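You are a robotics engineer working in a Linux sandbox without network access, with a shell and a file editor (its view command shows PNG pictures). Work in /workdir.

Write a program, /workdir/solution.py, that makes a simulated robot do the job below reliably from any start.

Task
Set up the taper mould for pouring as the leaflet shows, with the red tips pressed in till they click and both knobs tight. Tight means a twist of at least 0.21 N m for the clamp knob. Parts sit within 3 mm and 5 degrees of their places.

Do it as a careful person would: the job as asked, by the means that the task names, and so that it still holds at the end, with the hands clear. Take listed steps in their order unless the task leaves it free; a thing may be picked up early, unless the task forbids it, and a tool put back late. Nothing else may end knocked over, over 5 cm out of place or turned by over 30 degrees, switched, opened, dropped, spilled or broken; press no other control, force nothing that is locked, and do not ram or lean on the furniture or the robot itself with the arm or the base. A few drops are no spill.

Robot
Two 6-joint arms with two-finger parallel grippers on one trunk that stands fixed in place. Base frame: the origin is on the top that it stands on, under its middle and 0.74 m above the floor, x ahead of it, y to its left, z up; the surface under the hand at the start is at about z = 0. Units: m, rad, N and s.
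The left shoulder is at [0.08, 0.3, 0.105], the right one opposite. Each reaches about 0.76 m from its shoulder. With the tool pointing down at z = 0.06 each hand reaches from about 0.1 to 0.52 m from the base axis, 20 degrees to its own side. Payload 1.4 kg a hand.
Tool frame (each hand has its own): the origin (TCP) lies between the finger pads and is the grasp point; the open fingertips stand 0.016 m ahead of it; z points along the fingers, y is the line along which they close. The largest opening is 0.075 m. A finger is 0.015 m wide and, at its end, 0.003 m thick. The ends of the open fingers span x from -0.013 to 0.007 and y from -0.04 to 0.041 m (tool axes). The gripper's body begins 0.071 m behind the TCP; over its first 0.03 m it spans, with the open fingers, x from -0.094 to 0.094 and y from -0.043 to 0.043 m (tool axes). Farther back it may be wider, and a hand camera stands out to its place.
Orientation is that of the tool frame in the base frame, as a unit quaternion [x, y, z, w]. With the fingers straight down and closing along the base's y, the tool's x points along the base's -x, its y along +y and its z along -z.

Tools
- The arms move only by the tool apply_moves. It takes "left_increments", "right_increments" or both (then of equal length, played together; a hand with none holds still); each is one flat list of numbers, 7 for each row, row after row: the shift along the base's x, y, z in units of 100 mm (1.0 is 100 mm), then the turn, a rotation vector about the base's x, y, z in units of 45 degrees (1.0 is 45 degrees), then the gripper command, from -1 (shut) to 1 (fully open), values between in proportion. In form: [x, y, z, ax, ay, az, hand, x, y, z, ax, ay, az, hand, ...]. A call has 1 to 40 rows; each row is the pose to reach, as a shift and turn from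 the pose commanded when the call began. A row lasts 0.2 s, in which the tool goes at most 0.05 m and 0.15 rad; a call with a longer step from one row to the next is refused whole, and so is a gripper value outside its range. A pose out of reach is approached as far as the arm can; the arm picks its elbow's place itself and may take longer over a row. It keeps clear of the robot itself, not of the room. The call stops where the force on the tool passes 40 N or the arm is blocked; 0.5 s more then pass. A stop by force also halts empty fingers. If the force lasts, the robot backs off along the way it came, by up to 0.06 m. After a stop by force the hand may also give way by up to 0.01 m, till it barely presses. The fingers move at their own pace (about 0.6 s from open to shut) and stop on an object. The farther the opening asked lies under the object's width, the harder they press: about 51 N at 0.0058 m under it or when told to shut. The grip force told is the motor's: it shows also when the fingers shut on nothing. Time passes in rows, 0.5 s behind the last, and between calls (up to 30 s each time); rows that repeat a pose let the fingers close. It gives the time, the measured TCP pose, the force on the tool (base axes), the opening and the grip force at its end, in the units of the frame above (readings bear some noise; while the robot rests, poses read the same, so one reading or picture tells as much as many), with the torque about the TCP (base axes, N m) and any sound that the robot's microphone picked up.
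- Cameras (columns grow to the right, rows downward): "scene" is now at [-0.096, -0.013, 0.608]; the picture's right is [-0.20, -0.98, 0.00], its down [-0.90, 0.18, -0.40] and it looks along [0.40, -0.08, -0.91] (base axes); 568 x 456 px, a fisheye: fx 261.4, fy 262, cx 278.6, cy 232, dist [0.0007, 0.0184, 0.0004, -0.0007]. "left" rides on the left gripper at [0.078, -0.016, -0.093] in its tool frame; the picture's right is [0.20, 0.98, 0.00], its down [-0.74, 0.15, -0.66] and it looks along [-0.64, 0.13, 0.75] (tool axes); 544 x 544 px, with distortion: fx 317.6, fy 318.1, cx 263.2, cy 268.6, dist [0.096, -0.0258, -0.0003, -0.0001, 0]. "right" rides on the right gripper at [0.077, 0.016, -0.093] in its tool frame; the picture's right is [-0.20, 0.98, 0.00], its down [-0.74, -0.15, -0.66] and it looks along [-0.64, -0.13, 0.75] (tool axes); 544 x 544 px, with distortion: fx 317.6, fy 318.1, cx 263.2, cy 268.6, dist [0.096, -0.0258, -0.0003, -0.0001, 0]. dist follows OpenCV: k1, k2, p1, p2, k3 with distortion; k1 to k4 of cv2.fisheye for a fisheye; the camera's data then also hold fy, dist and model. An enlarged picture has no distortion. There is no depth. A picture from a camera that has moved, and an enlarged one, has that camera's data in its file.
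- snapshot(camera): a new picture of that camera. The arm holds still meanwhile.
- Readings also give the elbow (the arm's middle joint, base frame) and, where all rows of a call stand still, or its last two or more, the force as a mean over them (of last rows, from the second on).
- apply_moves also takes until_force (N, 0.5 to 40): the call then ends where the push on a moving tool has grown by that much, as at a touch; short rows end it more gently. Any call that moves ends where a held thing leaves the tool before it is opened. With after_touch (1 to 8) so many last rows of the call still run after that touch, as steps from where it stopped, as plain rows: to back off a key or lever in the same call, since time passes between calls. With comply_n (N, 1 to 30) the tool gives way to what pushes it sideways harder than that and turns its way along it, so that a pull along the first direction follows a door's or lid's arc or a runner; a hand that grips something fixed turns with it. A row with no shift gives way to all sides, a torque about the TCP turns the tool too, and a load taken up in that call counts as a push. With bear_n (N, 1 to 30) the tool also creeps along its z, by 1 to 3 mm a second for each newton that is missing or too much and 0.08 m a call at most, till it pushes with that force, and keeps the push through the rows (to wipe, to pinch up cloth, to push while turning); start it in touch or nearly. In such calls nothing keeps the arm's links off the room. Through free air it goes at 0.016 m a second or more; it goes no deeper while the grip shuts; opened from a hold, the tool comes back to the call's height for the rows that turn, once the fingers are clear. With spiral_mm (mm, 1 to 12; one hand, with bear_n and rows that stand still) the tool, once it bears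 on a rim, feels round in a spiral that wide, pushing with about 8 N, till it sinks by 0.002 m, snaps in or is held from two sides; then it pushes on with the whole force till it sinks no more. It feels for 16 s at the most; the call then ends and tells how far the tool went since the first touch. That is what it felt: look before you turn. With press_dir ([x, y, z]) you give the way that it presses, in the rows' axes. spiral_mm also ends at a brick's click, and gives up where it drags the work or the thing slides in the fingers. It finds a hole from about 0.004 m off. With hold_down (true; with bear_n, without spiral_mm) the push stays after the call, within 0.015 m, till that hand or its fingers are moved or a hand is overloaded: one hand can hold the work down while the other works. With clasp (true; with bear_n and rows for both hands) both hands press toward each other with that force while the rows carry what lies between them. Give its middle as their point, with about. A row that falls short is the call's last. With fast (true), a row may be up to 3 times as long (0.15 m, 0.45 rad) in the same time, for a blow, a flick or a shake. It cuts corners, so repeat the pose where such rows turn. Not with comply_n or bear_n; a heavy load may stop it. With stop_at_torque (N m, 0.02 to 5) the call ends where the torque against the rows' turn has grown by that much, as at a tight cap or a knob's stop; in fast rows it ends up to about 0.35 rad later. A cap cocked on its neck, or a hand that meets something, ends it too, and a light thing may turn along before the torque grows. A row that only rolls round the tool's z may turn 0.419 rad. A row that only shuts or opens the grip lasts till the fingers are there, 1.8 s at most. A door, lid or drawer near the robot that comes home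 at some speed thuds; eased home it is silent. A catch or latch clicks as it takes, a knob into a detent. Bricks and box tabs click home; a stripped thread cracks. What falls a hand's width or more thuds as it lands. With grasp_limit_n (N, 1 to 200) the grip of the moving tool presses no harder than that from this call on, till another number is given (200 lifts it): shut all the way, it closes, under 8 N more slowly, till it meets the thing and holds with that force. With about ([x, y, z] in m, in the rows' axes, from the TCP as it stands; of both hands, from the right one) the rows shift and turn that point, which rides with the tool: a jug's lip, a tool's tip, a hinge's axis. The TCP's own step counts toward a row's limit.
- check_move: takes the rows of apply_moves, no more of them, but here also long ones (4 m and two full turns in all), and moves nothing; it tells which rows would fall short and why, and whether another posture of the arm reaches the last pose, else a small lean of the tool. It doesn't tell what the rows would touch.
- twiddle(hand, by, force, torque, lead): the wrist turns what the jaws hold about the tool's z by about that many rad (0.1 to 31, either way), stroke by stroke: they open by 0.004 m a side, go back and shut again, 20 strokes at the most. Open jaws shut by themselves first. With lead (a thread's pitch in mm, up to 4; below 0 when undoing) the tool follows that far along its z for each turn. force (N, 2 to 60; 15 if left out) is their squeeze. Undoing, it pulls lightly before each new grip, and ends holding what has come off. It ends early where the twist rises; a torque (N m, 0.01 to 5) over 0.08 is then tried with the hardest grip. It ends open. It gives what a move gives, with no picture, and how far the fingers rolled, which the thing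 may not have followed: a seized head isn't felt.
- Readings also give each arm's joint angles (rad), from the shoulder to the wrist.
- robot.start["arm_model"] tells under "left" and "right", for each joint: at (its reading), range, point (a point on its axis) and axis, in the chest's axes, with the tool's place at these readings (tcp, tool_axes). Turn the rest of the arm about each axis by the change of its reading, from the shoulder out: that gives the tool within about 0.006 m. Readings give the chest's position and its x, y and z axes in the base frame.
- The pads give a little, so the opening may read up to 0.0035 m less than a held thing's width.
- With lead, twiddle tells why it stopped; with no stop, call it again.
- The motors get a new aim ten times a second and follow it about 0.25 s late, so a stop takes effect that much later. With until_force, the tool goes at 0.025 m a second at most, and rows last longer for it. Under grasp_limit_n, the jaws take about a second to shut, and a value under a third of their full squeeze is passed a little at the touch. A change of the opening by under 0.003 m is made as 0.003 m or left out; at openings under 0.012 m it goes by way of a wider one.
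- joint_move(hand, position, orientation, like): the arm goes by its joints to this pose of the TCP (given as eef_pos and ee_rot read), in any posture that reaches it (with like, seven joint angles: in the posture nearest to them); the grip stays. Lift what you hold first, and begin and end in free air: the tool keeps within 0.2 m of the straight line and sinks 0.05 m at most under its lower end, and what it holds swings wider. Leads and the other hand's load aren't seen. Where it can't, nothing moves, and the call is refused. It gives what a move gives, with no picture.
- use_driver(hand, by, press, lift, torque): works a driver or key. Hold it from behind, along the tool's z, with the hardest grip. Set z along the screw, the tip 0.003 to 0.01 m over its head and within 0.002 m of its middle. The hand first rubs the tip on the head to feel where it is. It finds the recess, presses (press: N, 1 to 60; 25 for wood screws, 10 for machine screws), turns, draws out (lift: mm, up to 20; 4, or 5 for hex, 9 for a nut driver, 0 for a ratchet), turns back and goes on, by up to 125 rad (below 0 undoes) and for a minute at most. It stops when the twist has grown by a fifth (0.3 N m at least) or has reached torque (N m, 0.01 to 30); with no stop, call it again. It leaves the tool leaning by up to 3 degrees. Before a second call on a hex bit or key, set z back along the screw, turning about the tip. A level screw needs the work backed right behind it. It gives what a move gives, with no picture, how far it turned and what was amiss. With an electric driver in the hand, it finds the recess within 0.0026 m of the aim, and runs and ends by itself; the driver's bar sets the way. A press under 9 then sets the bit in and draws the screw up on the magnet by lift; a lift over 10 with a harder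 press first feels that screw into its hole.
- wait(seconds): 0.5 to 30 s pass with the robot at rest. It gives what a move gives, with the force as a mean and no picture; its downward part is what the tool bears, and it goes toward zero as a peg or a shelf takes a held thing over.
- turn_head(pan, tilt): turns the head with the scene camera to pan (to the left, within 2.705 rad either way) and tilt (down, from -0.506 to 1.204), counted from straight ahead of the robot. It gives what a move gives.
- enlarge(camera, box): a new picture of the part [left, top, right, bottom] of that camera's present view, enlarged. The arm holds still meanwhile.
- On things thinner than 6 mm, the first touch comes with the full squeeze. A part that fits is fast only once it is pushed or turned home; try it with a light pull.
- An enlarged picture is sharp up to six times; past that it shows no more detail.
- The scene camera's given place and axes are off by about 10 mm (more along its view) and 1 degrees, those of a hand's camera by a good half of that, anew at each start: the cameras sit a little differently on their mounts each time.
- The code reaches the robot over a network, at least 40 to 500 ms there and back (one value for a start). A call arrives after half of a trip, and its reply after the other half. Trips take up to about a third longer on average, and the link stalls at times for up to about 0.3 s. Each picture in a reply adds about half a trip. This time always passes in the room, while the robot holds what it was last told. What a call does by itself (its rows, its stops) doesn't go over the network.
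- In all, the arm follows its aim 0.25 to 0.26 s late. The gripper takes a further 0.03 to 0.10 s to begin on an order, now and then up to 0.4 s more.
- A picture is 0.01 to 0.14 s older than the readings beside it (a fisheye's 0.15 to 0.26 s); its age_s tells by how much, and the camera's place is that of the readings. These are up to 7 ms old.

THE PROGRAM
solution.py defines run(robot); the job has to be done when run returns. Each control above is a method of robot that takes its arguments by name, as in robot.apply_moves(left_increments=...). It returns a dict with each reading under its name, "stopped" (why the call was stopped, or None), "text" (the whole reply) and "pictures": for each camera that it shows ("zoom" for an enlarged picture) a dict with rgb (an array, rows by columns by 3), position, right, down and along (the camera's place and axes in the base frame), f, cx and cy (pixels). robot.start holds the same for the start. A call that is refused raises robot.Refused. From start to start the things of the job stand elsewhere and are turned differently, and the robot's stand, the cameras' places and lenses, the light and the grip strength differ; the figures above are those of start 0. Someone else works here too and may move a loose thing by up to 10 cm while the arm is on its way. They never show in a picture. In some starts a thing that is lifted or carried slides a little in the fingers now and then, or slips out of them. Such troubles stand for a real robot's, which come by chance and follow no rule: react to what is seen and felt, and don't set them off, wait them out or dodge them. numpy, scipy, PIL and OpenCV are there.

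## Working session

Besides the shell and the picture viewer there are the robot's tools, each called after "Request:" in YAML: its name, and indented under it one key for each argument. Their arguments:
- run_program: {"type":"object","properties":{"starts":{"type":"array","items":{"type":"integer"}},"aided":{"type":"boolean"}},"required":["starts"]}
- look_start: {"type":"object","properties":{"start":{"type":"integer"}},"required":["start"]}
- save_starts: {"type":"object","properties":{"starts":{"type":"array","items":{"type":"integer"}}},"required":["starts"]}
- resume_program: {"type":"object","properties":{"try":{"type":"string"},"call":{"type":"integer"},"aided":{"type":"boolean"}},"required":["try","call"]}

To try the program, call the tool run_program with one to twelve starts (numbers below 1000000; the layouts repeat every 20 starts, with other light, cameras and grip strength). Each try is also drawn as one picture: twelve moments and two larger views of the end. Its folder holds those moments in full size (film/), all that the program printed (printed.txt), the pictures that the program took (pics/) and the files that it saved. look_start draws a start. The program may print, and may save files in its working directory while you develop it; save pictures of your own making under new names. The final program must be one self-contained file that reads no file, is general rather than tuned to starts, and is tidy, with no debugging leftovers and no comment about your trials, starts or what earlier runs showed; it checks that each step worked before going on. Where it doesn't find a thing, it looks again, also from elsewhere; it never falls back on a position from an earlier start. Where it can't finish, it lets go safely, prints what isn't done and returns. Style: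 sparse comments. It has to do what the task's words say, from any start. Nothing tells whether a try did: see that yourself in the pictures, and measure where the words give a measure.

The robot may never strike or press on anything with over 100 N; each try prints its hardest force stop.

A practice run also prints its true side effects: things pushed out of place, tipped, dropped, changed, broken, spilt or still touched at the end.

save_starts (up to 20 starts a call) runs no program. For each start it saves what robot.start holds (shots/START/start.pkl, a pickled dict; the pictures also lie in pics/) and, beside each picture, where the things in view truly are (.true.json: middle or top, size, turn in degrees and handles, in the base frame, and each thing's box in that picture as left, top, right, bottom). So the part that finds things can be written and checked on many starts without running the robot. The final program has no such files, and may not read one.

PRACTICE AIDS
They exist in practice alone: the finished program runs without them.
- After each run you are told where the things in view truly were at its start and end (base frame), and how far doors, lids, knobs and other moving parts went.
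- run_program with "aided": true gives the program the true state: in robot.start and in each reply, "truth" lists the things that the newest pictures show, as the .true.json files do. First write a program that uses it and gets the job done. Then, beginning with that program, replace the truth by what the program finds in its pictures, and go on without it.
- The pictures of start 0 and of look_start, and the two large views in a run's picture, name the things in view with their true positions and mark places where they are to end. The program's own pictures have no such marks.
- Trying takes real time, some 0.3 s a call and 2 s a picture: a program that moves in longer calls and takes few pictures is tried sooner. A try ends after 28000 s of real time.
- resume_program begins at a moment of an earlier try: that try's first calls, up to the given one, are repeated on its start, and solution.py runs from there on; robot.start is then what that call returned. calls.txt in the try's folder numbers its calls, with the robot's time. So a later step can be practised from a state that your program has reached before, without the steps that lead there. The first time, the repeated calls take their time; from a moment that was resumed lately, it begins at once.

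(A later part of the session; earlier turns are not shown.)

```bash
cd /workdir; cat src/1_geo.py src/2_parts.py
```

```text
"""Sets up the taper mould: tips, brace, tubes, trough, knobs, bridge and pins, in the leaflet's order.

Edge models of the parts are fitted to the pictures. One Kalman filter holds the poses of the parts
together with the errors of the arms and cameras, so every look also calibrates the robot.
"""
import itertools
import math

import cv2
import numpy as np
from scipy import linalg, ndimage
from scipy.spatial.transform import Rotation

# ---------------------------------------------------------------- geometry

MM, DEG = 0.001, math.pi / 180
UP = np.array([0.0, 0.0, 1.0])


def length(v):
    return np.linalg.norm(v, axis=-1)


def unit(v):
    return np.asarray(v, float) / np.maximum(length(v), 1e-12)[..., None]


def wrap(a, period=2 * math.pi):
    return (a + period / 2) % period - period / 2


def ramp(x, low, high):
    return np.clip((x - low) / (high - low), 0, 1)


def rot(v):
    return cv2.Rodrigues(np.asarray(v, float))[0]


def rotvec(R):
    return Rotation.from_matrix(R).as_rotvec()


def spin(axis, a):
    """Turns by the angles a about a coordinate axis."""
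    R, i, j = np.zeros(np.shape(a) + (3, 3)), (axis + 1) % 3, (axis + 2) % 3
    R[..., axis, axis] = 1
    R[..., i, i] = R[..., j, j] = np.cos(a)
    R[..., j, i] = np.sin(a)
    R[..., i, j] = -R[..., j, i]
    return R


def pose(p=(0, 0, 0), R=np.eye(3)):
    T = np.zeros(np.shape(p)[:-1] + (4, 4))
    T[..., :3, :3], T[..., :3, 3], T[..., 3, 3] = R, p, 1
    return T


def flat(x, y, z=0.0, yaw=0.0):
    return pose((x, y, z), spin(2, yaw))


def inv(T):
    return pose(-T[:3, :3].T @ T[:3, 3], T[:3, :3].T)


def at(T, p):
    return np.asarray(p, float) @ T[:3, :3].T + T[:3, 3]


def step(x):
    return pose(x[:3], rot(x[3:6]))


def unstep(T):
    return np.r_[T[:3, 3], rotvec(T[:3, :3])]


def adjoint(T):
    R = T[:3, :3]
    return np.block([[R, np.cross(T[:3, 3], R.T).T], [0 * R, R]])


def shifted(T, d):
    return pose(T[:3, 3] + d, T[:3, :3])


def turned(T, v, about):
    R = rot(v)
    return pose(about + R @ (T[:3, 3] - about), R @ T[:3, :3])


def backed(T, d):
    return shifted(T, -d * T[:3, 2])


def apart(A, B):
    """Distance and angle between two poses."""
    return length(A[:3, 3] - B[:3, 3]), length(rotvec(A[:3, :3] @ B[:3, :3].T))


def yaw_of(T):
    return math.atan2(T[1, 0], T[0, 0])


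def tilt_of(T):
    return math.acos(np.clip(T[2, 2], -1, 1))


def aim(p, heading, lean):
    """Tool pose at p with level jaws; the fingers lean from straight down toward heading."""
    return pose(p, spin(2, heading) @ spin(1, math.pi - lean))


# ---------------------------------------------------------------- kinematics

SIDE = {"left": -1.0, "right": 1.0}
UPPER, FORE, CRANK, WRIST = 0.264, 0.25225, 0.2402, 0.074
TOOL = np.array([0.044, 0.0, 0.1663])
LOW = np.array([-2.583, -1.535, 0.035, -1.535, 0.035, -2.059])
HIGH = np.array([3.019, 2.059, 3.054, 1.535, 3.106, 2.059])
PARK = np.array([0.0, -0.7, 1.6, 0.3, 1.57, 0.0])
WIDEST = 0.075


def root(hand):
    return np.array([0.06, -0.3 * SIDE[hand], 0.105])


def chain(hand, q):
    """Tool pose, a point on each joint's axis and that axis, for one or many postures."""
    s, q = SIDE[hand], np.moveaxis(q, -1, 0)
    swing, pitch = spin(2, s * q[0]), q[1] + q[2] + q[3]
    out, across, up = swing[..., 0], swing[..., 1], swing[..., 2]
    points = [root(hand) + 0 * out, root(hand) + 0.02 * out]
    for link, a in ((UPPER, q[1]), (FORE, q[1] + q[2] - CRANK), (WRIST, pitch)):
        points.append(points[-1] + link * (np.sin(a)[..., None] * out + np.cos(a)[..., None] * up))
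    wrist = swing @ spin(1, pitch)
    R = wrist @ spin(0, s * (q[4] - math.pi / 2)) @ spin(2, s * q[5])
    axes = [s * up, across, across, across, s * wrist[..., 0], s * R[..., 2]]
    return pose(points[4] + R @ TOOL, R), np.stack(points + points[-1:], -2), np.stack(axes, -2)


def fk(hand, q):
    return chain(hand, q)[0]


def ik(hand, T, margin=0.0):
    """Joint angles for a tool pose, or None where it is out of reach."""
    s = SIDE[hand]
    w = T[:3, 3] - T[:3, :3] @ TOOL - root(hand)
    swing = math.atan2(w[1], w[0])
    M = spin(2, -swing) @ T[:3, :3]
    pitch = math.atan2(M[0, 2], M[2, 2]) % (2 * math.pi)
    u = math.hypot(w[0], w[1]) - 0.02 - WRIST * math.sin(pitch)
    v = w[2] - WRIST * math.cos(pitch)
    c = (u * u + v * v - UPPER ** 2 - FORE ** 2) / (2 * UPPER * FORE)
    if abs(c) > 1 or abs(M[1, 2]) > 1:
        return None
    bend = math.acos(c)
    rise = math.atan2(u, v) - math.atan2(FORE * math.sin(bend), UPPER + FORE * c)
    q = np.array([s * swing, rise, bend + CRANK, wrap(pitch - rise - bend - CRANK),
                  math.pi / 2 - s * math.asin(M[1, 2]), s * math.atan2(M[1, 0], M[1, 1])])
    return q if (q > LOW + margin).all() and (q < HIGH - margin).all() and bend > 5 * margin else None


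def torques(hand, q, force, point):
    """What a force at a point of the tool does to each joint."""
    T, points, axes = chain(hand, q)
    return np.cross(axes, at(T, point) - points) @ force


def own_weight(hand, q):
    T, points, axes = chain(hand, q)
    centres = np.array([points[1:3].mean(0), points[2:4].mean(0), points[4], at(T, (-0.04, 0, -0.09))])
    borne = np.array([[14, 10, 8, 7]] * 2 + [[0, 10, 8, 7], [0, 0, 8, 7]] + [[0, 0, 0, 7]] * 2)
    return -(np.cross(axes[:, None], centres - points[:, None])[..., 2] * borne).sum(1)


def hand_balls():
    """Balls that fill the hand: x, y, z, radius, margin wanted (mm), and the side of a finger's ball."""
    balls = [(x, y, -70, 24, 5, 0) for x in (-78, -44, -12) for y in (-22, 22)]
    balls += [(-44, 0, z, 32, 6, 0) for z in (-110, -145, -175)] + [(x, 0, -109, 9, 5, 0) for x in (5, 30, 55)]
    for z in (14.5, 10, 4, -3, -11, -20, -30, -42, -58):
        r = np.interp(z, (-58, -40, -20, 0, 16), (11, 12.5, 9, 4, 1.5))
        back, front = np.interp(z, (-46, -32, -17, 0, 14), (-88, -60, -33, -20, -8)), 8 - 0.08 * z
        balls += [(x, side * r, z, r, 0.5 + 0.06 * (16 - z), side)
                  for x in np.linspace(back + r, front - r, 3 if z > -25 else 4) for side in (-1, 1)]
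    return np.array(balls) * [MM, MM, MM, MM, MM, 1]


HAND = hand_balls()
# Balls that fill the links: the link, how far along it and across it (mm), and the radius.
LINKS = np.array([(1, 40, 0, 44), (1, 90, 0, 34), (1, 135, 0, 32), (1, 180, 0, 33), (1, 225, 0, 40), (2, 0, 0, 50),
                  (2, 20, 35, 50), (2, 65, 45, 50), (2, 115, 34, 36), (2, 160, 22, 33), (2, 205, 11, 35),
                  (3, 0, 0, 44), (3, 40, 0, 40)])
RADII = np.r_[HAND[:, 3], 19 * MM, 36 * MM, LINKS[:, 3] * MM]
FINGERS = np.flatnonzero(HAND[:, 5])
MARGINS = np.r_[HAND[:, 4], 5 * MM, 6 * MM, np.full(len(LINKS), 10 * MM)]


def arm_balls(hand, q, gap):
    """Centres of the balls of hand, camera, wrist motor and links."""
    T, points, axes = chain(hand, q)
    local = np.vstack([HAND[:, :3] + HAND[:, 5:] * [0, gap / 2, 0], (0.085, 0.016 * SIDE[hand], -0.103)])
    motor = points[..., 4:5, :] - 0.05 * SIDE[hand] * axes[..., 4:5, :]
    along = unit(np.diff(points, axis=-2))[..., LINKS[:, 0], :]
    links = points[..., LINKS[:, 0], :] + MM * (LINKS[:, 1:2] * along + LINKS[:, 2:3] * np.cross(along, axes[..., 1:2, :]))
    return np.concatenate([local @ np.swapaxes(T[..., :3, :3], -1, -2) + T[..., None, :3, 3], motor, links], -2)


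# ---------------------------------------------------------------- the parts

# What marks the inner side of an edge, as weights on the relative change of red, green and blue.
CUES = np.array([(0, 0, 0), (0.58, 0.58, 0.58), (-0.58, -0.58, -0.58), (1, -0.8, -0.2), (-1, 0.2, 0.8),
                 (0.4, 0.6, -1)], np.float32)
ANY, LIGHT, DARK, RED, BLUE, GOLD = range(6)
FAR, NEAR = 1, -1
EDGE = np.dtype([("point", float, 3), ("along", float, 3), ("inward", float, 3), ("cue", int), ("weight", float),
                 ("side", int)])


def edge_points(points, along, inward, cue, weight, side=0):
    edges = np.zeros(len(points), EDGE)
    for name, value in zip(EDGE.names, (points * MM, along, inward, cue, weight, side)):
        edges[name] = value
    return edges


class Shape:
    """Edges and solids in a part's own frame, given in millimetres; z is up from its foot."""

    def __init__(self):
        self.edges, self.rods, self.solids = np.zeros(0, EDGE), [], []

    def add(self, *columns):
        self.edges = np.concatenate([self.edges, edge_points(*columns)])
        return self

    def line(self, a, b, inward, cue, weight=1.0, side=0):
        a, b = np.array(a, float), np.array(b, float)
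        n = round(1.8 * math.sqrt(length(b - a)))
        return self.add(a + (b - a) * ((np.arange(n) + 0.5) / n)[:, None], unit(b - a), inward, cue, weight, side)

    def frame(self, x, y, z, cue, weight=1.0, side=0):
        for s in (-1, 1):
            self.line((-x, s * y, z), (x, s * y, z), (0, -s, 0), cue, weight, side)
            self.line((s * x, -y, z), (s * x, y, z), (-s, 0, 0), cue, weight, side)
        return self

    def ring(self, x, z, r, cue, weight=1.0, side=0, lobes=0.0):
        n = 56 if lobes else 8 + round(1.6 * r)
        a = (np.arange(n) + 0.5) * 2 * math.pi / n
        out = np.stack([np.cos(a), np.sin(a), 0 * a], 1)
        P = (r + lobes * np.cos(8 * a))[:, None] * out + [x, 0, z]
        return self.add(P, unit(np.roll(P, -1, 0) - np.roll(P, 1, 0)), -out, cue, weight, side)

    def rod(self, x, z0, z1, r, cue, weight=1.0):
        """The two sides of an upright cylinder."""
        self.rods.append((x, np.linspace(z0, z1, 4 + round((z1 - z0) / 6))[1:-1], r, cue, weight))
        return self

    def box(self, x0, x1, y0, y1, z0, z1):
        low, high = np.array([x0, y0, z0]) * MM, np.array([x1, y1, z1]) * MM
        self.solids.append(((low + high) / 2, (high - low) / 2, False))
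        return self

    def drum(self, x, z0, z1, r, y=0.0):
        self.solids.append((np.array([x, y, (z0 + z1) / 2]) * MM, np.array([r, r, (z1 - z0) / 2]) * MM, True))
        return self

    def outline(self, eye):
        """The edges that face the eye."""
        facing = ((eye - self.edges["point"]) * self.edges["inward"]).sum(1)
        found = [self.edges[self.edges["side"] * facing >= 0]]
        for (x, zs, r, cue, weight), s in itertools.product(self.rods, (-1, 1)):
            d = eye[:2] / MM - [x, 0]
            a = math.atan2(d[1], d[0]) + s * math.acos(r / max(length(d), r))
            out = np.array([math.cos(a), math.sin(a), 0])
            found.append(edge_points(r * out + [x, 0, 0] + zs[:, None] * UP, UP, -out, cue, weight))
        return np.concatenate(found)

    def hides(self, P, eye, grow):
        """Which points have a solid, grown by that much, between them and the eye."""
        D = np.where(np.abs(eye - P) < 1e-9, 1e-9, eye - P)
        hidden = np.zeros(len(P), bool)
        for centre, half, drum in self.solids:
            a, b = (centre - half - grow - P) / D, (centre + half + grow - P) / D
            enter, leave = np.maximum(np.minimum(a, b).max(1), 0), np.minimum(np.maximum(a, b).min(1), 1)
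            if drum:
                o, d = (P - centre)[:, :2], D[:, :2]
                nearest = np.clip(-(o * d).sum(1) / (d * d).sum(1), enter, leave)
                leave = np.where(length(o + nearest[:, None] * d) < half[0] + grow, leave, -1)
            hidden |= enter < leave
        return hidden

    def distance(self, P):
        nearest = np.ones(len(P))
        for centre, half, drum in self.solids:
            d = np.abs(P - centre) - half
            if drum:
                d = np.stack([length((P - centre)[:, :2]) - half[0], d[:, 2]], 1)
            nearest = np.minimum(nearest, length(np.maximum(d, 0)) + np.minimum(d.max(1), 0))
        return nearest

    def bounds(self):
        return (np.min([centre - half for centre, half, _ in self.solids], 0),
                np.max([centre + half for centre, half, _ in self.solids], 0))

    def skin(self):
        """A few points on the solids' surfaces."""
        points = []
        for centre, half, drum in self.solids:
            steps = [np.linspace(-h, h, 2 + int(h / 0.012)) * (0.8 if drum and k < 2 else 1) for k, h in enumerate(half)]
            points += [centre + p for p in itertools.product(*steps)]
        return np.array(points)


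ROW, POSTS = (-80, -40, 0, 40, 80), (-148, 148)


def base_shape():
    s = Shape().box(-170, 170, -40, 40, 0, 12).frame(170, 40, 11.6, BLUE, 1, FAR).frame(170, 40, 0.4, BLUE, 0.6, NEAR)
    for x in POSTS:
        s.drum(x, 12, 66, 7).drum(x, 66, 132.5, 4).ring(x, 66, 7, LIGHT).rod(x, 14, 66, 7, ANY, 0.3)
        s.rod(x, 70, 122, 4, ANY, 0.3).rod(x, 123, 132, 4, LIGHT).ring(x, 132.5, 3, LIGHT, 1, FAR)
    for x in ROW:
        s.ring(x, 12, 16, DARK)
    return s


def tip_shape():
    s = Shape().drum(0, 0, 24, 15.1).rod(0, 1, 23, 15.1, RED).ring(0, 24, 13.1, ANY, 0.7, NEAR)
    return s.ring(0, 23.4, 15.1, RED, 1, FAR).ring(0, 0.4, 15, RED, 0.7, NEAR)


def brace_shape():
    s = Shape().box(-165, 165, -21.7, 21.7, 0, 9).frame(165, 21.7, 8.8, ANY, 1, FAR)
    s.frame(165, 21.7, 8.8, LIGHT, 0.4, NEAR).frame(165, 21.7, 0.2, ANY, 0.4, NEAR)
    for x in POSTS:
        s.ring(x, 9, 4.6, DARK)
    for x in ROW:
        s.ring(x, 9, 12.5, DARK, 0.7)
    return s


def tube_shape():
    s = Shape().drum(0, 0, 99.2, 12).ring(0, 99.15, 12, LIGHT).ring(0, 100, 9.55, DARK)
    return s.rod(0, 2, 96, 12, ANY, 0.3).ring(0, 0.8, 11.9, ANY, 0.3, NEAR)


def trough_shape():
    s = Shape().box(-165, 165, -26, 26, 6, 10).box(-96, 96, -16, 16, 0, 6)
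    for k in (-1, 1):
        s.box(-108, 108, k * 24.5 - 1.5, k * 24.5 + 1.5, 10, 28).box(k * 106.5 - 1.5, k * 106.5 + 1.5, -26, 26, 10, 27)
        s.line((k * 165, -26, 10), (k * 165, 26, 10), (-k, 0, 0), LIGHT).ring(k * 148, 10, 4.3, DARK)
        s.line((-108, k * 26, 27.8), (108, k * 26, 27.8), (0, -k, 0), LIGHT)
        s.line((-105, k * 23, 28), (105, k * 23, 28), (0, k, 0), LIGHT, 0.3)
        for y in (-26, 26):
            s.line((k * 110, y, 9.8), (k * 165, y, 9.8), (0, -y / 26, 0), LIGHT)
            s.line((k * 108, y, 11), (k * 108, y, 27), (-k, 0, 0), ANY, 0.4)
    for x in ROW:
        s.ring(x, 10, 9, DARK)
    return s


def knob_shape():
    s = Shape().drum(0, 12, 25, 15.2).drum(0, 0, 12, 9).rod(0, 13, 24, 16.2, DARK, 0.4)
    return s.ring(0, 24.8, 15.3, DARK, 1, FAR, 0.85).ring(0, 12, 15.6, DARK, 0.6, NEAR, 0.85)


def bridge_shape():
    s = Shape().box(-114, 114, -8, 8, 0, 12).frame(114, 8, 12, GOLD, 1, FAR).frame(114, 8, 12, LIGHT, 1, NEAR)
    for x in ROW:
        s.ring(x, 12, 4.05, ANY, 0.7)
    return s


def pin_shape():
    s = Shape().drum(0, 134.6, 154, 7).drum(0, 0, 134.6, 1.4).rod(0, 135, 153, 7, LIGHT).rod(0, 0, 130, 1.4, ANY, 0.3)
    return s.ring(0, 153.7, 6.8, LIGHT, 1, FAR).ring(0, 134.8, 6.9, LIGHT, 1, NEAR)


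def robot_shape():
    s = Shape().drum(0, 0, 90, 55).drum(-15, 90, 330, 42).drum(-60, 330, 700, 75)
    for y in (-300, 300):
        s.box(22, 98, y - 102, y + 102, 0, 6).drum(60, 0, 140, 46, y)
    return s


class Kind:
    """A sort of part. Lengths come in mm.

    period: the turn after which it looks the same; stand: the height of its foot where it waits;
    holds: (x, z) of the places to grip it; draw: the lift that frees it; seats: (x, z) of its foot on its
    guide; ledge: the height over its seat at which it enters; play: how far it can shift there; press: the most it takes.
    """

    def __init__(self, name, shape, count=1, period=math.pi, stand=0, width=0, weight=0.0, holds=(), draw=12,
                 guide=None, seats=(), ledge=0, play=0.3, squeeze=45, press=12):
        self.name, self.shape, self.count, self.period, self.weight = name, shape, count, period, weight
        self.stand, self.width, self.draw, self.ledge = stand * MM, width * MM, draw * MM, ledge * MM
        self.holds, self.seats = ([np.array([x, 0, z]) * MM for x, z in pairs] for pairs in (holds, seats))
        self.guide, self.long, self.play, self.squeeze, self.press = guide, period == math.pi, play, squeeze, press
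        self.low, self.high = shape.bounds()
        self.skin = shape.skin()


BASE = Kind("base", base_shape(), stand=2.8)
RACK = Kind("tube rack", Shape().box(-122, 122, -24, 24, 0, 10))
BLOCK = Kind("pin block", Shape().box(-116, 116, -26, 26, 0, 52))
TIP = Kind("tip", tip_shape(), 5, 0, width=31, weight=0.15, holds=[(0, 23.5)],
           guide=BASE, seats=[(x, 5.2) for x in ROW], ledge=6.8, play=0.1, squeeze=28, press=33)
BRACE = Kind("brace", brace_shape(), stand=12, width=44, weight=0.7, holds=[(x, 8) for x in range(-90, 91, 30)],
             guide=BASE, seats=[(0, 67)], ledge=66)
TUBE = Kind("tube", tube_shape(), 5, 0, stand=10, width=24, weight=0.5, holds=[(0, 86), (0, 76)], draw=45,
            guide=BRACE, seats=[(x, -47.8) for x in ROW], ledge=56.8, squeeze=60, press=33)
TROUGH = Kind("trough", trough_shape(), width=52, weight=2.5, holds=[(x, 23) for x in range(-60, 61, 20)],
              guide=BASE, seats=[(0, 113.2)], ledge=13.3)
KNOB = Kind("knob", knob_shape(), 2, math.pi / 4, width=31, weight=0.2, holds=[(0, 21)],
            guide=BASE, seats=[(x, 124) for x in POSTS], ledge=9)
BRIDGE = Kind("bridge", bridge_shape(), width=16, weight=0.4, holds=[(x, 14.5) for x in range(-80, 81, 20)],
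              guide=TROUGH, seats=[(0, 19)], ledge=9, play=1)
PIN = Kind("pin", pin_shape(), 5, 0, stand=8, width=14, weight=0.1, holds=[(0, 147)], draw=52,
           guide=BRIDGE, seats=[(x, -123) for x in ROW], ledge=135)
ORDER = (TIP, BRACE, TUBE, TROUGH, KNOB, BRIDGE, PIN)
```

```bash
cd /workdir; cat src/7_job.py
```

```text
# ---------------------------------------------------------------- choosing grips

LEANS = np.array([-20, -10, 0, 10, 20, 30, 40, 50, 62, 75]) * DEG
BACK, HOVER = 0.04, 0.009
ROOMY, SNUG = 0.016, 0.008
STROKE = math.pi / 2


def grips(kind):
    """Tool poses in a part's frame, each with what speaks against it."""
    found = []
    for hold, lean in itertools.product(kind.holds, LEANS):
        T = aim(hold, math.pi / 8 if kind is KNOB else 0, lean)
        found.append((shifted(T, -T[:3, :3] @ PAD), lean ** 2 + 8 * kind.weight * abs(hold[0]) + 20 * (kind.holds[0][2] - hold[2])))
    return found


def rate_grips(room, arm, body, T, tools, lift, opening):
    """For each tool pose in the part's frame, the cost and angle of its best turn about the part's axis."""
    turns = np.arange(0, 6.28, body.kind.period if body.kind.long or not arm.held and body.kind.period else 15 * DEG)
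    best, options, postures = [(math.inf, 0.0)] * len(tools), [], []
    for (k, G), turn in itertools.product(enumerate(tools), turns):
        tool = T @ flat(0, 0, 0, turn) @ G
        poses = [shifted(tool, lift * UP), tool, backed(tool, BACK)]
        if body.kind is KNOB and T[2, 3] > 0.1:
            poses += [turned(P, a * UP, T[:3, 3]) for P in poses[:2] for a in (-STROKE / 2, STROKE / 2)]
        qs = list(itertools.takewhile(lambda q: q is not None, (ik(arm.hand, P, 0.06) for P in poses)))
        if len(qs) == len(poses):
            options.append((k, turn))
            postures.append(qs)
    if options:
        Q = np.array(postures)
        d = room.clearance(arm, Q.reshape(-1, 6), opening, body).reshape(*Q.shape[:2], -1).min(1)
        margin = np.minimum(Q - LOW, HIGH - Q).min(1)
        margin[:, 2] = np.minimum(margin[:, 2], (Q[..., 2].min(1) - CRANK) / 2.5)
        near = (1 - ramp(d, 0, 0.016)) ** 2
        cost = 2 * near.max(1) + 0.3 * near.sum(1) + 2 * ((1 - ramp(margin, 0.05, 0.5)) ** 2).sum(1)
        cost += 0.5 * (Q[:, 1, 4] - math.pi / 2) ** 2 + 0.1 * Q[:, 1, 5] ** 2
        cost += 3000 * np.maximum(-d.min(1), 0)
        for (k, turn), c in zip(options, np.where(d.min(1) > -2.5 * MM, cost, math.inf)):
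            best[k] = min(best[k], (c, turn))
    return best


def plan(room, body, goal, lift):
    """The arm and the grip that suit both where the part is and where it goes."""
    kind, choices = body.kind, []
    tools, costs = zip(*grips(kind))
    for arm in room.arms:
        was, arm.calibrated = arm.calibrated, True
        picks = rate_grips(room, arm, body, body.world(), tools, kind.draw, kind.width + ROOMY)
        places = rate_grips(room, arm, body, goal, tools, lift, kind.width + SNUG)
        arm.calibrated = was
        choices += [(cost + pick[0] + 1.5 * place[0] + 0.5 * (not was), arm, flat(0, 0, 0, pick[1]) @ G)
                    for G, cost, pick, place in zip(tools, costs, picks, places)]
    return min(choices, key=lambda choice: choice[0])


# ---------------------------------------------------------------- the job

SLIDE = spread(1.5, 1.5)


class Way:
    """The straight way of a held part down to its seat."""

    def __init__(self, arm, guide, seat):
        self.arm, self.body, self.guide, self.seat = arm, arm.held, guide, seat

    def tool(self, height, x=0.0, y=0.0, yaw=0.0):
        return self.guide.world() @ self.seat @ flat(x, y, height, yaw) @ inv(self.body.T)

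    def miss(self):
        return unstep(inv(self.guide.world() @ self.seat) @ self.body.world())

    def height(self):
        return self.miss()[2]

    def report(self, what):  # dev
        m, arm = self.miss(), self.arm  # dev
        note(what, (m[:3] / MM).round(1), (m[3:] / DEG).round(1), "F", arm.reply[arm.hand + "_ft_force"], "gap %.1f" % (arm.gap / MM), sounds(arm.reply), *true_of(self.body))  # dev

    def lower(self):
        """Goes down, pressing as hard as the part resists, till it is home or stuck. Tells whether it clicked."""
        arm, kind, force, stride, stalls = self.arm, self.body.kind, 0.0, HOVER + 2 * MM, 0
        for _ in range(30):
            before = self.height()
            goal = min(max(before - stride, -3 * MM), before - 3 * MM)
            ran = arm.line(self.tool(goal), pace=0.002 if before > kind.ledge else 0.003, thrust=force)
            self.report("  lower %.0f" % force)  # dev
            gained, clicked = before - self.height(), arm.heard("snap", "click")
            stalls += self.height() < 1.5 * MM and gained < MM and kind is not TIP
            force = max(force + max(0.7 * (self.height() - goal) / MM, 2.5 if gained < MM else -4), 0)
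            stride = np.clip(1.5 * gained, 4 * MM, 0.016)
            if clicked or not ran or force > kind.press or stalls > (kind is TUBE):
                break
        arm.relax()
        return clicked

    def feel(self):
        """Feels round for the hole under a light push."""
        height, turns = self.height() - 2 * MM, np.linspace(0, 6 * math.pi, 34)
        self.arm.line(*[self.tool(height, r * math.cos(a), r * math.sin(a), self.body.kind.long * 5 * r * math.sin(1.6 * a))
                        for a, r in zip(turns, np.linspace(0.5, 2.5, 34) * MM)], self.tool(height), thrust=2.5)
        self.report("felt")  # dev


class Job:
    def __init__(self, robot):
        self.robot, self.room = robot, Room(robot)
        self.finder = Finder(self.room)

    def begin(self):
        for arm in self.room.arms:
            arm.follow(np.linspace(arm.posture(), PARK, 19)[1:])
        self.room.turn_head(0.0, 1.1)
        self.finder.search()
        state(self.room)  # dev

    def calibrate(self, arm):
        """Looks at the base from several sides, which shows the errors of the arm and its camera."""
        room, base = self.room, self.room.base
        arm.opening = WIDEST
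        postures = np.vstack([room.viewpoints(arm, at(base.world(), (x, 0, 0.03))) for x in (-0.08, 0, 0.08)])
        uv = np.array([arm.camera.pixel(base.corners(), fk(arm.hand, q) @ arm.camera.T) for q in postures])
        framed = -np.maximum(np.abs(uv - arm.camera.c) / arm.camera.c - 0.9, 0).sum((1, 2))
        score, fits = framed - 0.3 * length(postures - arm.posture()), 0
        novelty = np.full(len(postures), np.inf)
        for _ in range(9):
            q = postures[score.argmax()]
            room.travel(arm, q)
            fits += bool(room.see(room.look(arm.camera, base.corners()), base))
            novelty = np.minimum(novelty, length(postures - q))
            score = novelty + 0.15 * framed
            if fits == 6:
                break
        if fits < 4:
            raise Trouble("the base is not seen")
        arm.calibrated = True
        note("calibrated", arm.hand, arm.errors[0] / DEG, arm.camera.T[:3, 3] / MM)  # dev
        state(room, [base])  # dev

    def check(self, camera, body, doubt=None, view=None):
        """Looks at a body; where it doesn't fit, tries again allowing for doubt."""
        room = self.room
        view = view or room.look(camera, [kin.corners() for kin in room.family(body)])
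        seen = room.see(view, body)
        return room.see(view, body, 0.55, doubt) if seen is False and doubt is not None else seen

    def pick(self, arm, body, G):
        room, kind = self.room, body.kind
        arm.opening = min(kind.width + ROOMY, WIDEST)
        room.travel(arm, arm.reach(backed(body.world() @ G, BACK)))
        view = room.look(arm.camera, [kin.corners() for kin in room.family(body.parent or body)])
        if body.parent:
            self.check(arm.camera, body.parent, spread(4, 2, 0.1, 0.1), view)
        if not self.check(arm.camera, body, spread(4, 2, 0.1, 0.1), view):
            raise Trouble(f"the {kind.name} is not where it was")
        state(room, [body])  # dev
        tool = body.world() @ G
        arm.line(backed(tool, BACK * 0.7), tool, pace=0.006)
        self.check(arm.camera, body)
        if apart(body.world() @ G, arm.world())[0] > 1.5 * MM:
            note("again", unstep(inv(body.world() @ G) @ arm.world())[:3] / MM)  # dev
            tool = body.world() @ G
            arm.line(backed(tool, 0.012), tool, pace=0.004)
            self.check(arm.camera, body)
        note("at grip", unstep(inv(body.world() @ G) @ arm.world())[:3] / MM)  # dev
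        arm.grip(kind.squeeze)
        note("shut", arm.gap / MM, arm.reply[arm.hand + "_grip_force"])  # dev
        if not kind.width - 5 * MM < arm.gap < kind.width + 4 * MM:
            raise Trouble(f"the {kind.name} is not gripped")
        body.attach(arm)
        arm.held, body.seated = body, False
        self.centre(body, spread(0.7, 1))
        arm.line(shifted(arm.world(), kind.draw * UP), pace=0.005, thrust=0)
        if not self.check(arm.camera, body, 3 * SLIDE):
            raise Trouble(f"the {kind.name} is not in the hand")
        note("in hand", unstep(inv(G) @ inv(body.T))[:3] / MM, unstep(inv(G) @ inv(body.T))[3:] / DEG)  # dev

    def centre(self, body, sd):
        """Takes in that the jaws have centred and squared what they hold."""
        def residual(T):
            hold = at(inv(T), PAD) * [body.kind.long, 0, 1]
            return np.array([at(T, hold)[1], T[1, 2], T[1, 0] * body.kind.long])

        body.loosen(sd + [2 * MM, 2 * MM, 0, 0, 0, 2 * DEG * body.kind.long], pose(at(inv(body.T), PAD)))
        body.constrain(residual, [0.4 * MM, 0.5 * DEG, 0.5 * DEG])

    def sight(self, arm, body, guide, seat):
        """Looks at the held part and the place it goes to, with the hand's camera and from above."""
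        room = self.room
        if arm.gap < body.kind.width - 8 * MM:
            raise Trouble(f"the {body.kind.name} has slipped out")
        spots = [body.corners(), at(guide.world() @ seat, np.array([body.kind.low, body.kind.high]) * 1.5)]
        for camera, points in ((arm.camera, guide.corners()), (arm.camera, None), (room.scene, guide.corners())):
            view = room.look(camera, np.vstack(spots if points is None else spots + [points]))
            if points is not None and self.check(camera, room.base, spread(2, 1, 0.1, 0.1), view) is False:
                note("base not seen")  # dev
            if guide is not room.base or points is None:
                self.check(camera, guide, None, view)
            self.check(camera, body, 2 * SLIDE, view)

    def place(self, arm, body, guide, seat):
        room, kind = self.room, body.kind
        top = kind.ledge + HOVER
        cost, turn = rate_grips(room, arm, body, guide.world() @ seat, [inv(body.T)], top + 6 * MM, kind.width + SNUG)[0]
        if cost == math.inf:
            raise Trouble(f"the {kind.name} can't be put in as it is held")
        way = Way(arm, guide, seat @ flat(0, 0, 0, turn + (kind is KNOB) * STROKE / 2))
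        room.travel(arm, arm.reach(way.tool(top + 6 * MM)))
        for attempt in range(4):
            if way.height() > kind.ledge - 3 * MM:
                arm.line(way.tool(top + 4 * MM), way.tool(top), pace=0.003, thrust=0)
            self.sight(arm, body, guide, seat)
            way.report("hover")  # dev
            if kind is KNOB:
                checkpoint(self, RACK, way)  # dev
                return self.screw(way)
            clicked = way.lower()
            if not clicked and way.height() > 2.5 * MM:
                way.feel()
                clicked = way.lower()
            body.loosen(SLIDE / 2, pose(at(inv(body.T), PAD)))
            self.sight(arm, body, guide, seat)
            way.report("down")  # dev
            if clicked or way.height() < 2 * MM or OPT.get("lax") and way.height() < kind.ledge - 4 * MM:
                break
        else:
            raise Trouble(f"the {kind.name} doesn't go in")
        self.release(arm, body, guide)
        body.loosen(spread(1, 1, 2))
        self.check(arm.camera, body, spread(2, 2, 6))
        way.report("released")  # dev
        body.seated = True
        if abs(way.height()) < 2 * MM:
            body.put(way.seat, spread(kind.play, 0.1, 0.1, 0.1), guide)

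    def screw(self, way):
        raise Trouble("no screw yet")

    def release(self, arm, body, guide):
        body.attach(guide)
        arm.held = None
        arm.open_to(body.kind.width + SNUG)
        arm.line(backed(arm.world(), BACK), pace=0.006)

    def next_pair(self, kind):
        """A waiting part and a free seat, matched from left to right."""
        room = self.room
        guide, parts = room.parts[kind.guide][0], room.parts[kind]
        seats = [pose(p) for p in kind.seats if not any(b.seated and length(b.T[:2, 3] - p[:2]) < 0.015 for b in parts)]
        waiting = [body for body in parts if body.known and not body.seated]
        if not waiting:
            raise Trouble(f"no {kind.name} is found")
        return (max(waiting, key=lambda body: body.middle()[1]), guide,
                max(seats, key=lambda seat: (guide.world() @ seat)[1, 3]))

    def fit(self, kind):
        room = self.room
        body, guide, seat = self.next_pair(kind)
        cost, arm, G = plan(room, body, guide.world() @ seat, kind.ledge + HOVER + 0.01)
        note("==== PLAN", kind.name, arm.hand, "cost %.1f lean %.0f" % (cost, 180 - tilt_of(G) / DEG), seat[0, 3])  # dev
        if cost == math.inf:
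            raise Trouble(f"the {kind.name} is out of reach")
        room.park(room.arms[1 - room.arms.index(arm)])
        if not arm.calibrated:
            self.calibrate(arm)
            checkpoint(self, BASE)  # dev
        self.pick(arm, body, G)
        self.place(arm, body, guide, seat)

    def assemble(self):
        for kind in ORDER:
            while not all(body.seated for body in self.room.parts[kind]):
                checkpoint(self, kind)  # dev
                self.fit(kind)
        for arm in self.room.arms:
            self.room.park(arm)


def run(robot):
    robot = Rec(robot)  # dev
    if resume(robot):  # dev
        return  # dev
    job = Job(robot)
    try:
        job.begin()
        job.assemble()
    except Trouble as trouble:
        print("Not done:", trouble)
```

```bash
cd /workdir; cat src/3_vision.py src/4_arm.py
```

```text
# ---------------------------------------------------------------- fitting edge models to pictures

class View:
    """An enlarged picture and the camera that took it."""

    def __init__(self, picture, camera):
        self.rgb, self.camera = np.asarray(picture["rgb"]), camera
        self.nominal, self.c = picture["f"], np.array([picture["cx"], picture["cy"]])
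        self.size = np.array(self.rgb.shape[1::-1])
        self.soft = cv2.GaussianBlur(self.rgb.astype(np.float32), (0, 0), 0.8)
        small = cv2.pyrDown(self.soft)
        level = cv2.GaussianBlur(small, (0, 0), 2) + 14
        self.slopes = [cv2.Sobel(small, -1, 1 - k, k) / 4 / level for k in (0, 1)]

    @property
    def f(self):
        return self.nominal * (1 + self.camera.lens)

    def pixel(self, P):
        return self.c + self.f * P[..., :2] / np.maximum(P[..., 2:], 0.005)

    def inside(self, uv, border=3):
        return ((uv > border) & (uv < self.size - 1 - border)).all(-1)

    def sample(self, uv, image=None):
        uv = uv.astype(np.float32)
        return cv2.remap(self.soft if image is None else image, uv[..., 0], uv[..., 1], cv2.INTER_LINEAR,
                         borderMode=cv2.BORDER_REPLICATE)

    def project(self, M, x, edges):
        """Pixels and inward normals of edges, how they shift with x (pose and lens), and pixels per metre."""
        M = M @ step(x)
        P = at(M, edges["point"])
        depth = np.maximum(P[:, 2:], 0.005)
        p, scale = P[:, :2] / depth, self.f * (1 + x[6]) / depth
        along, inward = ((d[:, :2] - p * d[:, 2:]) for d in (edges[k] @ M[:3, :3].T for k in ("along", "inward")))
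        normal = unit(along[:, ::-1] * [1, -1])
        normal *= np.where((normal * inward).sum(1) < 0, -1, 1)[:, None]
        g = (np.c_[normal, -(normal * p).sum(1)] * scale) @ M[:3, :3]
        J = np.c_[g, np.cross(edges["point"], g), self.f * (normal * p).sum(1)]
        return self.c + scale * depth * p, normal, J, scale[:, 0]

    def nearest_edges(self, uv, normal, cue, reach):
        """Offset to the likeliest edge along each normal, and its strength."""
        s = np.arange(-2 * reach - 4, 2 * reach + 5) / 2
        line, side = uv[:, None] + s[None, :, None] * normal[:, None], normal[:, None, ::-1] * [1.2, -1.2]
        colour = (self.sample(line) + self.sample(line + side) + self.sample(line - side)) / 3
        level = ndimage.uniform_filter1d(colour, 21, axis=1, mode="nearest")[:, 4:-4] + 14
        slope, s = (colour[:, 6:-2] - colour[:, 2:-6]) / level, s[5:-5]
        e = np.where(cue[:, None] == ANY, length(slope), np.einsum("nsk,nk->ns", slope, CUES[cue]))
        mid = e[:, 1:-1]
        peak = (mid >= e[:, :-2]) & (mid > e[:, 2:]) & (mid > 0.03)
        n, k = np.arange(len(uv)), (peak * np.minimum(mid, 0.5) * np.exp(-(s / reach) ** 2)).argmax(1)
        a, b, c = e[n, k], e[n, k + 1], e[n, k + 2]
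        return s[k] + 0.25 * np.clip((c - a) / np.maximum(2 * b - a - c, 1e-9), -1, 1), b * peak[n, k]

    def responses(self, keys, blur):
        """For each cue and direction, the strongest such edge near each pixel of the halved picture."""
        maps, size = [], 2 * round(blur / 2) + 1
        for cue, k in zip(*np.divmod(keys, 12)):
            slope = self.slopes[0] * math.cos(k * math.pi / 6) + self.slopes[1] * math.sin(k * math.pi / 6)
            e = np.clip(length(slope) * 0.7 if cue == ANY else slope @ CUES[cue], 0.04, 0.3) - 0.04
            maps.append(np.pad(cv2.blur(cv2.dilate(e, np.ones((size, size))), (size, size)), 1))
        return np.array(maps) / 0.26

    def guesses(self, M, C, edges, rng):
        """A few likely values of x, from a cloud of tries that narrows round by round."""
        edges = edges[rng.permutation(len(edges))[:110]]
        _, normal, J, _ = self.project(M, np.zeros(7), edges)
        L = np.linalg.cholesky(C)
        spread = np.percentile(length(J @ L), 80)
        if spread < 2:
            return [np.zeros(7)]
        turn = np.rint(np.arctan2(normal[:, 1], normal[:, 0]) * 6 / math.pi).astype(int) % 12
        keys, which = np.unique(edges["cue"] * 12 + turn, return_inverse=True)
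        Z, blur = 1.3 * rng.normal(size=(2000, 7)), spread / 2
        shape = np.linalg.inv(np.linalg.cholesky((J @ L).T @ (J @ L) / len(J) + blur ** 2 * np.eye(7)))
        while True:
            X = Z @ L.T
            R = M[:3, :3] @ Rotation.from_rotvec(X[:, 3:6]).as_matrix()
            uv = self.pixel(edges["point"] @ R.transpose(0, 2, 1) + at(M, X[:, :3])[:, None])
            maps = self.responses(keys, max(blur, 2))
            u, v = (np.clip(uv[..., k] / 2 + 1.5, 0, maps.shape[2 - k] - 1).astype(int) for k in (0, 1))
            score = maps[which, v, u] @ edges["weight"] / edges["weight"].sum() - 0.003 * (Z * Z).sum(1)
            Z = Z[np.argsort(-score)[:80]]
            if blur < 2.5:
                break
            Z = np.vstack([Z, np.repeat(Z, 12, 0) + 0.7 * blur * rng.normal(size=(960, 7)) @ shape])
            blur /= 2
        found = [np.zeros(7)]
        for x in Z @ L.T:
            if len(found) < 4 and all(np.abs(J @ (x - other)).max() > 4 for other in found):
                found.append(x)
        return found

    def track(self, M, x, C, edges, reaches):
        """Refines x. Also gives the share of the edges found, and the fit as rows A with A x = z."""
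        prior = linalg.block_diag(np.linalg.inv(C), 1.0)
        for reach in reaches:
            uv, normal, J, scale = self.project(M, x, edges)
            blur = np.hypot(0.45, 0.13 * MM * scale)
            reach = round(reach * max(1, np.median(blur)))
            d, strength = self.nearest_edges(uv, normal, edges["cue"], reach)
            trust = edges["weight"] * np.minimum(strength / 0.2, 1) * self.inside(uv)
            J = np.c_[J, 0.7 * blur]
            d, y = d + J[:, :7] @ x, np.r_[x, 0]
            for _ in range(3):
                w = trust / (1 + ((d - J @ y) / (0.4 * reach)) ** 2) ** 2
                w = w / blur ** 2 / (1 + w.sum() / 40)
                y = np.linalg.solve(prior + J.T @ (J * w[:, None]), J.T @ (w * d))
            x = y[:7]
        hits = (np.abs(d - J @ y) < np.hypot(0.8, 0.4 * MM * scale)) & (strength > 0.06) & self.inside(uv)
        info, pull = J.T @ (J * w[:, None]), J.T @ (w * d)
        share = info[:7, 7] / (info[7, 7] + 1)
        values, vectors = np.linalg.eigh(info[:7, :7] - np.outer(share, info[7, :7]))
        roots = np.sqrt(np.maximum(values, 1e-6))
        return (x, np.average(hits, weights=edges["weight"]), roots[:, None] * vectors.T,
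                vectors.T @ (pull[:7] - share * pull[7]) / roots)


# ---------------------------------------------------------------- what is known, and how well

def spread(shift, turn, lift=None, tilt=None):
    """Standard deviations of a pose, from mm and degrees; lift and tilt default to shift and turn."""
    lift, tilt = shift if lift is None else lift, turn if tilt is None else tilt
    return np.array([shift * MM, shift * MM, lift * MM, tilt * DEG, tilt * DEG, turn * DEG])


class Belief:
    """One Gaussian over the errors of all arms, cameras and parts."""

    def __init__(self):
        self.P, self.owners = np.zeros((0, 0)), []

    def add(self, owner, sd):
        n = len(self.P)
        self.P = linalg.block_diag(self.P, np.diag(np.square(sd)))
        self.owners.append(owner)
        return np.arange(n, len(self.P))

    def fade(self, slots, keep, C):
        self.P[slots] *= keep
        self.P[:, slots] *= keep
        self.P[np.ix_(slots, slots)] += C

    def surprise(self, H, miss, R):
        return miss @ np.linalg.solve(H @ self.P @ H.T + R, miss)

    def update(self, measure, R):
        """Iterated Kalman step; measure() gives the Jacobian and the miss for the present state."""
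        total = np.zeros(len(self.P))
        for _ in range(3):
            H, miss = measure()
            gain = np.linalg.solve(H @ self.P @ H.T + R, H @ self.P).T
            dx = gain @ (miss + H @ total) - total
            total += dx
            for owner in self.owners:
                owner.nudge(dx[owner.slots])
        P = self.P - gain @ (H @ self.P)
        self.P = (P + P.T) / 2


class Frame:
    """Something rigid whose pose T in its parent's frame is uncertain."""

    def __init__(self, belief, T, sd, parent=None):
        self.belief, self.T, self.parent = belief, T, parent
        self.slots = belief.add(self, sd)

    def world(self):
        return self.parent.world() @ self.T if self.parent else self.T

    def motion(self):
        """How the errors move it, as a twist in the base frame."""
        J = self.parent.motion() if self.parent else np.zeros((6, len(self.belief.P)))
        J[:, self.slots[:6]] += adjoint(self.world())
        return J

    def against(self, other):
        """How the errors move it against another frame, in its own axes."""
        return adjoint(inv(self.world())) @ (self.motion() - (other.motion() if other else 0))

    def nudge(self, dx):
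        self.T = self.T @ step(dx)

    def loosen(self, sd, axes=None):
        """Adds doubt, along its own axes or those of a pose in its own frame."""
        A = np.diag(sd) if axes is None else adjoint(axes) * sd
        self.belief.fade(self.slots[:6], 1, A @ A.T)

    def attach(self, parent):
        T, F = self.world(), np.eye(len(self.belief.P))
        F[self.slots] = self.against(parent)
        self.belief.P = F @ self.belief.P @ F.T
        self.parent, self.T = parent, inv(parent.world()) @ T if parent else T

    def constrain(self, residual, sd):
        """Takes in that residual(T) is about zero."""
        def measure():
            H, miss = np.zeros((len(sd), len(self.belief.P))), -residual(self.T)
            H[:, self.slots] = np.transpose([residual(self.T @ step(1e-6 * e)) + miss for e in np.eye(6)]) / 1e-6
            return H, miss

        self.belief.update(measure, np.diag(np.square(sd)))


class Body(Frame):
    def __init__(self, belief, kind):
        super().__init__(belief, pose(), np.zeros(6))
        self.kind, self.known, self.seated = kind, False, False

    def put(self, T, sd, parent=None):
        self.T, self.parent, self.known = T, parent, True
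        self.belief.fade(self.slots, 0, np.diag(np.square(sd)))

    def middle(self):
        return at(self.world(), (self.kind.low + self.kind.high) / 2)

    def corners(self):
        return at(self.world(), list(itertools.product(*zip(self.kind.low, self.kind.high))))


def camera_pose(picture):
    u, _, vt = np.linalg.svd(np.array([picture[k] for k in ("right", "down", "along")], float).T)
    return pose(picture["position"], u @ vt)


class Camera(Frame):
    def __init__(self, belief, name, picture, arm=None):
        T = inv(arm.sent) @ camera_pose(picture) if arm else camera_pose(picture)
        super().__init__(belief, T, np.r_[spread(5, 0.6, 9) if arm else spread(9, 1, 15), 0.004], arm)
        self.name, self.lens, self.size = name, 0.0, np.array(np.shape(picture["rgb"])[1::-1])
        self.f, self.c, self.k = picture["f"], np.array([picture["cx"], picture["cy"]]), picture["dist"][:2]
        self.fisheye = picture.get("model") == "fisheye"

    def nudge(self, dx):
        super().nudge(dx)
        self.lens += dx[6]

    def pixel(self, points, T=None):
        """Where points lie in the plain, distorted picture."""
        P = at(inv(self.world() if T is None else T), points)
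        a = np.minimum(np.arctan2(length(P[..., :2]), P[..., 2]), 1.3 if self.fisheye else 0.95)
        r = a if self.fisheye else np.tan(a)
        return self.c + self.f * unit(P[..., :2]) * (r * (1 + self.k[0] * r ** 2 + self.k[1] * r ** 4))[..., None]

    def box(self, points, border):
        """The square of the plain picture that takes in the points."""
        uv = np.clip(self.pixel(points), 0, self.size)
        side = np.clip(np.ptp(uv, axis=0).max() + 2 * border, self.size[0] / (6 if self.fisheye else 3), self.size.min())
        corner = np.clip((uv.min(0) + uv.max(0) - side) / 2, 0, self.size - side)
        return [int(v) for v in (*corner, *(corner + side))]


# ---------------------------------------------------------------- the arms

STIFFNESS = np.array([80, 80, 80, 10, 10, 10.0])
FRICTION = np.array([0.3, 0.45, 0.5, 0.33, 0.42, 0.4]) * DEG
FLEX = np.array([0, 0.06, 0.04, 0.4, 0.4, 0.2]) * DEG
PLAY = 0.06 * DEG
SLACK = 0.08 * DEG
PAD = np.array([-1, 0, 6]) * MM


class Trouble(Exception):
    """A step that did not work."""


def between(A, B, shift, turn=0.1):
    """Evenly spaced poses after A, up to B."""
    d, w = B[:3, 3] - A[:3, 3], rotvec(B[:3, :3] @ A[:3, :3].T)
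    n = int(max(length(d) / shift, length(w) / turn)) + 1
    return [pose(A[:3, 3] + d * k / n, rot(w * k / n) @ A[:3, :3]) for k in range(1, n + 1)]


def raised(hand, q, height):
    """The posture with the tool that much higher, leaning outward as far as its reach demands."""
    T, _, axes = chain(hand, q)
    T = shifted(T, height * UP)
    for lean in np.arange(0, 1.5, 0.05):
        higher = ik(hand, turned(T, -lean * axes[1], T[:3, 3]), 0.04)
        if higher is not None:
            return higher
    return q


class Arm:
    """One arm. Postures are true joint angles; its orders allow for offsets, friction and load."""

    def __init__(self, robot, belief, hand):
        self.robot, self.belief, self.hand = robot, belief, hand
        self.errors = np.stack([np.zeros(6), FLEX, np.zeros(6)])
        self.slots = belief.add(self, np.r_[1.1, 1.1, 1.1, 1.1, 1.3, 2, 0, 0.05, 0.08, 0.3, 0.4, 0.1, [0.08] * 6] * DEG)
        self.lag = np.stack([np.zeros(6), FRICTION], 1)
        self.lag_doubt = np.tile(np.diag([0.2 * DEG, 0.12 * DEG]) ** 2, (6, 1, 1))
        self.way, self.q, self.opening = np.zeros(6), None, WIDEST
        self.held, self.thrust, self.calibrated = None, 0.0, False
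        self.read(robot.start)
        self.sent = self.tcp
        self.camera = Camera(belief, hand, robot.start["pictures"][hand], self)

    def read(self, reply):
        self.reply, self.gap = reply, reply[self.hand + "_finger_gap"]
        self.tcp = pose(reply[self.hand + "_eef_pos"], Rotation.from_quat(reply[self.hand + "_ee_rot"]).as_matrix())
        q = np.array(reply[self.hand + "_joint angles"])[[0, 1, 3, 4, 5, 6]]
        finer = ik(self.hand, self.tcp)
        if finer is not None and np.abs(finer - q).max() < DEG:
            q = (q + 2 * finer) / 3
        keep = 1.0 if self.q is None else math.exp(-np.abs(q - self.q).max() / 0.6)
        self.errors[2] *= keep
        self.belief.fade(self.slots[12:], keep, np.eye(6) * ((1 - keep ** 2) * SLACK ** 2 + (0.03 * DEG) ** 2))
        self.q, self.weight = q, own_weight(self.hand, q) + self.burden(q)

    def nudge(self, dx):
        self.errors = self.errors + dx.reshape(3, 6)

    def error(self, weight):
        return self.errors[0] + self.errors[1] * weight + self.errors[2] - PLAY * self.way

    def posture(self):
        return self.q + self.error(self.weight)

    def world(self):
        return fk(self.hand, self.posture())

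    def motion(self):
        _, points, axes = chain(self.hand, self.posture())
        twists, J = np.c_[np.cross(points, axes), axes].T, np.zeros((6, len(self.belief.P)))
        J[:, self.slots] = np.hstack([twists, twists * self.weight, twists])
        return J

    def balls(self):
        return arm_balls(self.hand, self.posture(), self.gap)

    def burden(self, q):
        """Joint torques from the held part's weight and from what it is pressed on."""
        if not self.held:
            return np.zeros(6)
        return torques(self.hand, q, (self.thrust - self.held.kind.weight) * UP, self.held.T[:3, 3])

    def send(self, poses, **options):
        """Plays the poses as rows; tells whether they all ran."""
        poses = [T for A, B in zip([self.sent] + poses, poses) for T in between(A, B, 0.049, 0.147)]
        for k in range(0, len(poses), 40):
            rows = [np.r_[10 * (T[:3, 3] - self.sent[:3, 3]), rotvec(T[:3, :3] @ self.sent[:3, :3].T) * 4 / math.pi,
                          2 * self.opening / WIDEST - 1] for T in poses[k:k + 40]]
            self.read(self.robot.apply_moves(**{self.hand + "_increments": np.ravel(rows).tolist()}, **options))
            self.sent = poses[k:k + 40][-1]
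            if self.reply["stopped"]:
                note("STOPPED", self.hand, self.reply["stopped"])  # dev
                self.sent, self.way = self.tcp, np.zeros(6)
                return False
        return True

    def follow(self, postures, thrust=None, **options):
        """Goes through the postures, a row for each. In contact it presses down with thrust; else it learns its lag."""
        orders, before, last = [], self.q, self.posture()
        for q in postures:
            self.thrust += np.clip((thrust or 0) - self.thrust, -8, 8)
            self.way, burden = np.clip(self.way + (q - last) / (0.12 * DEG), -1, 1), self.burden(q)
            orders.append(q - self.error(own_weight(self.hand, q) + burden) - burden / STIFFNESS + self.lag[:, 0]
                          + self.way * self.lag[:, 1])
            last = q
        if not self.send(list(fk(self.hand, np.array(orders))), **options):
            return False
        if thrust is None:
            self.learn_lag(orders[-1] - self.q + burden / STIFFNESS, np.abs(self.q - before))
        return True

    def learn_lag(self, lag, moved):
        far = min(moved.max() / 0.5, 1)
        self.lag[:, 0] *= 1 - 0.4 * far
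        self.lag_doubt += np.diag([(0.03 + 0.12 * far) * DEG, 0.01 * DEG]) ** 2
        for j in np.flatnonzero((moved > 0.2 * DEG) & (np.abs(self.way) > 0.9)):
            h, P = np.array([1, self.way[j]]), self.lag_doubt[j]
            gain = P @ h / (h @ P @ h + (0.15 * DEG) ** 2)
            self.lag[j] += gain * np.clip(lag[j] - h @ self.lag[j], -DEG, DEG)
            self.lag_doubt[j] -= np.outer(gain, h @ P)

    def reach(self, T):
        q = ik(self.hand, T)
        if q is None:
            raise Trouble("a pose is out of reach")
        return q

    def line(self, *goals, pace=0.012, thrust=None):
        """Straight moves of the tool through the poses."""
        poses = [T for A, B in zip((self.world(),) + goals, goals) for T in between(A, B, pace)]
        return self.follow([self.reach(T) for T in poses + poses[-1:] * (2 if thrust else 0)], thrust)

    def open_to(self, opening):
        self.opening = min(opening, WIDEST)
        return self.send([self.sent])

    def grip(self, force):
        self.opening = 0.0
        return self.send([self.sent] * 2, grasp_limit_n=force)

    def relax(self):
        self.way = np.zeros(6)
        return self.follow([self.posture()] * (1 + int(self.thrust / 8)), 0)

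    def heard(self, *sounds):
        return any(sound in line for line in self.reply["text"].splitlines() if "heard" in line for sound in sounds)
```

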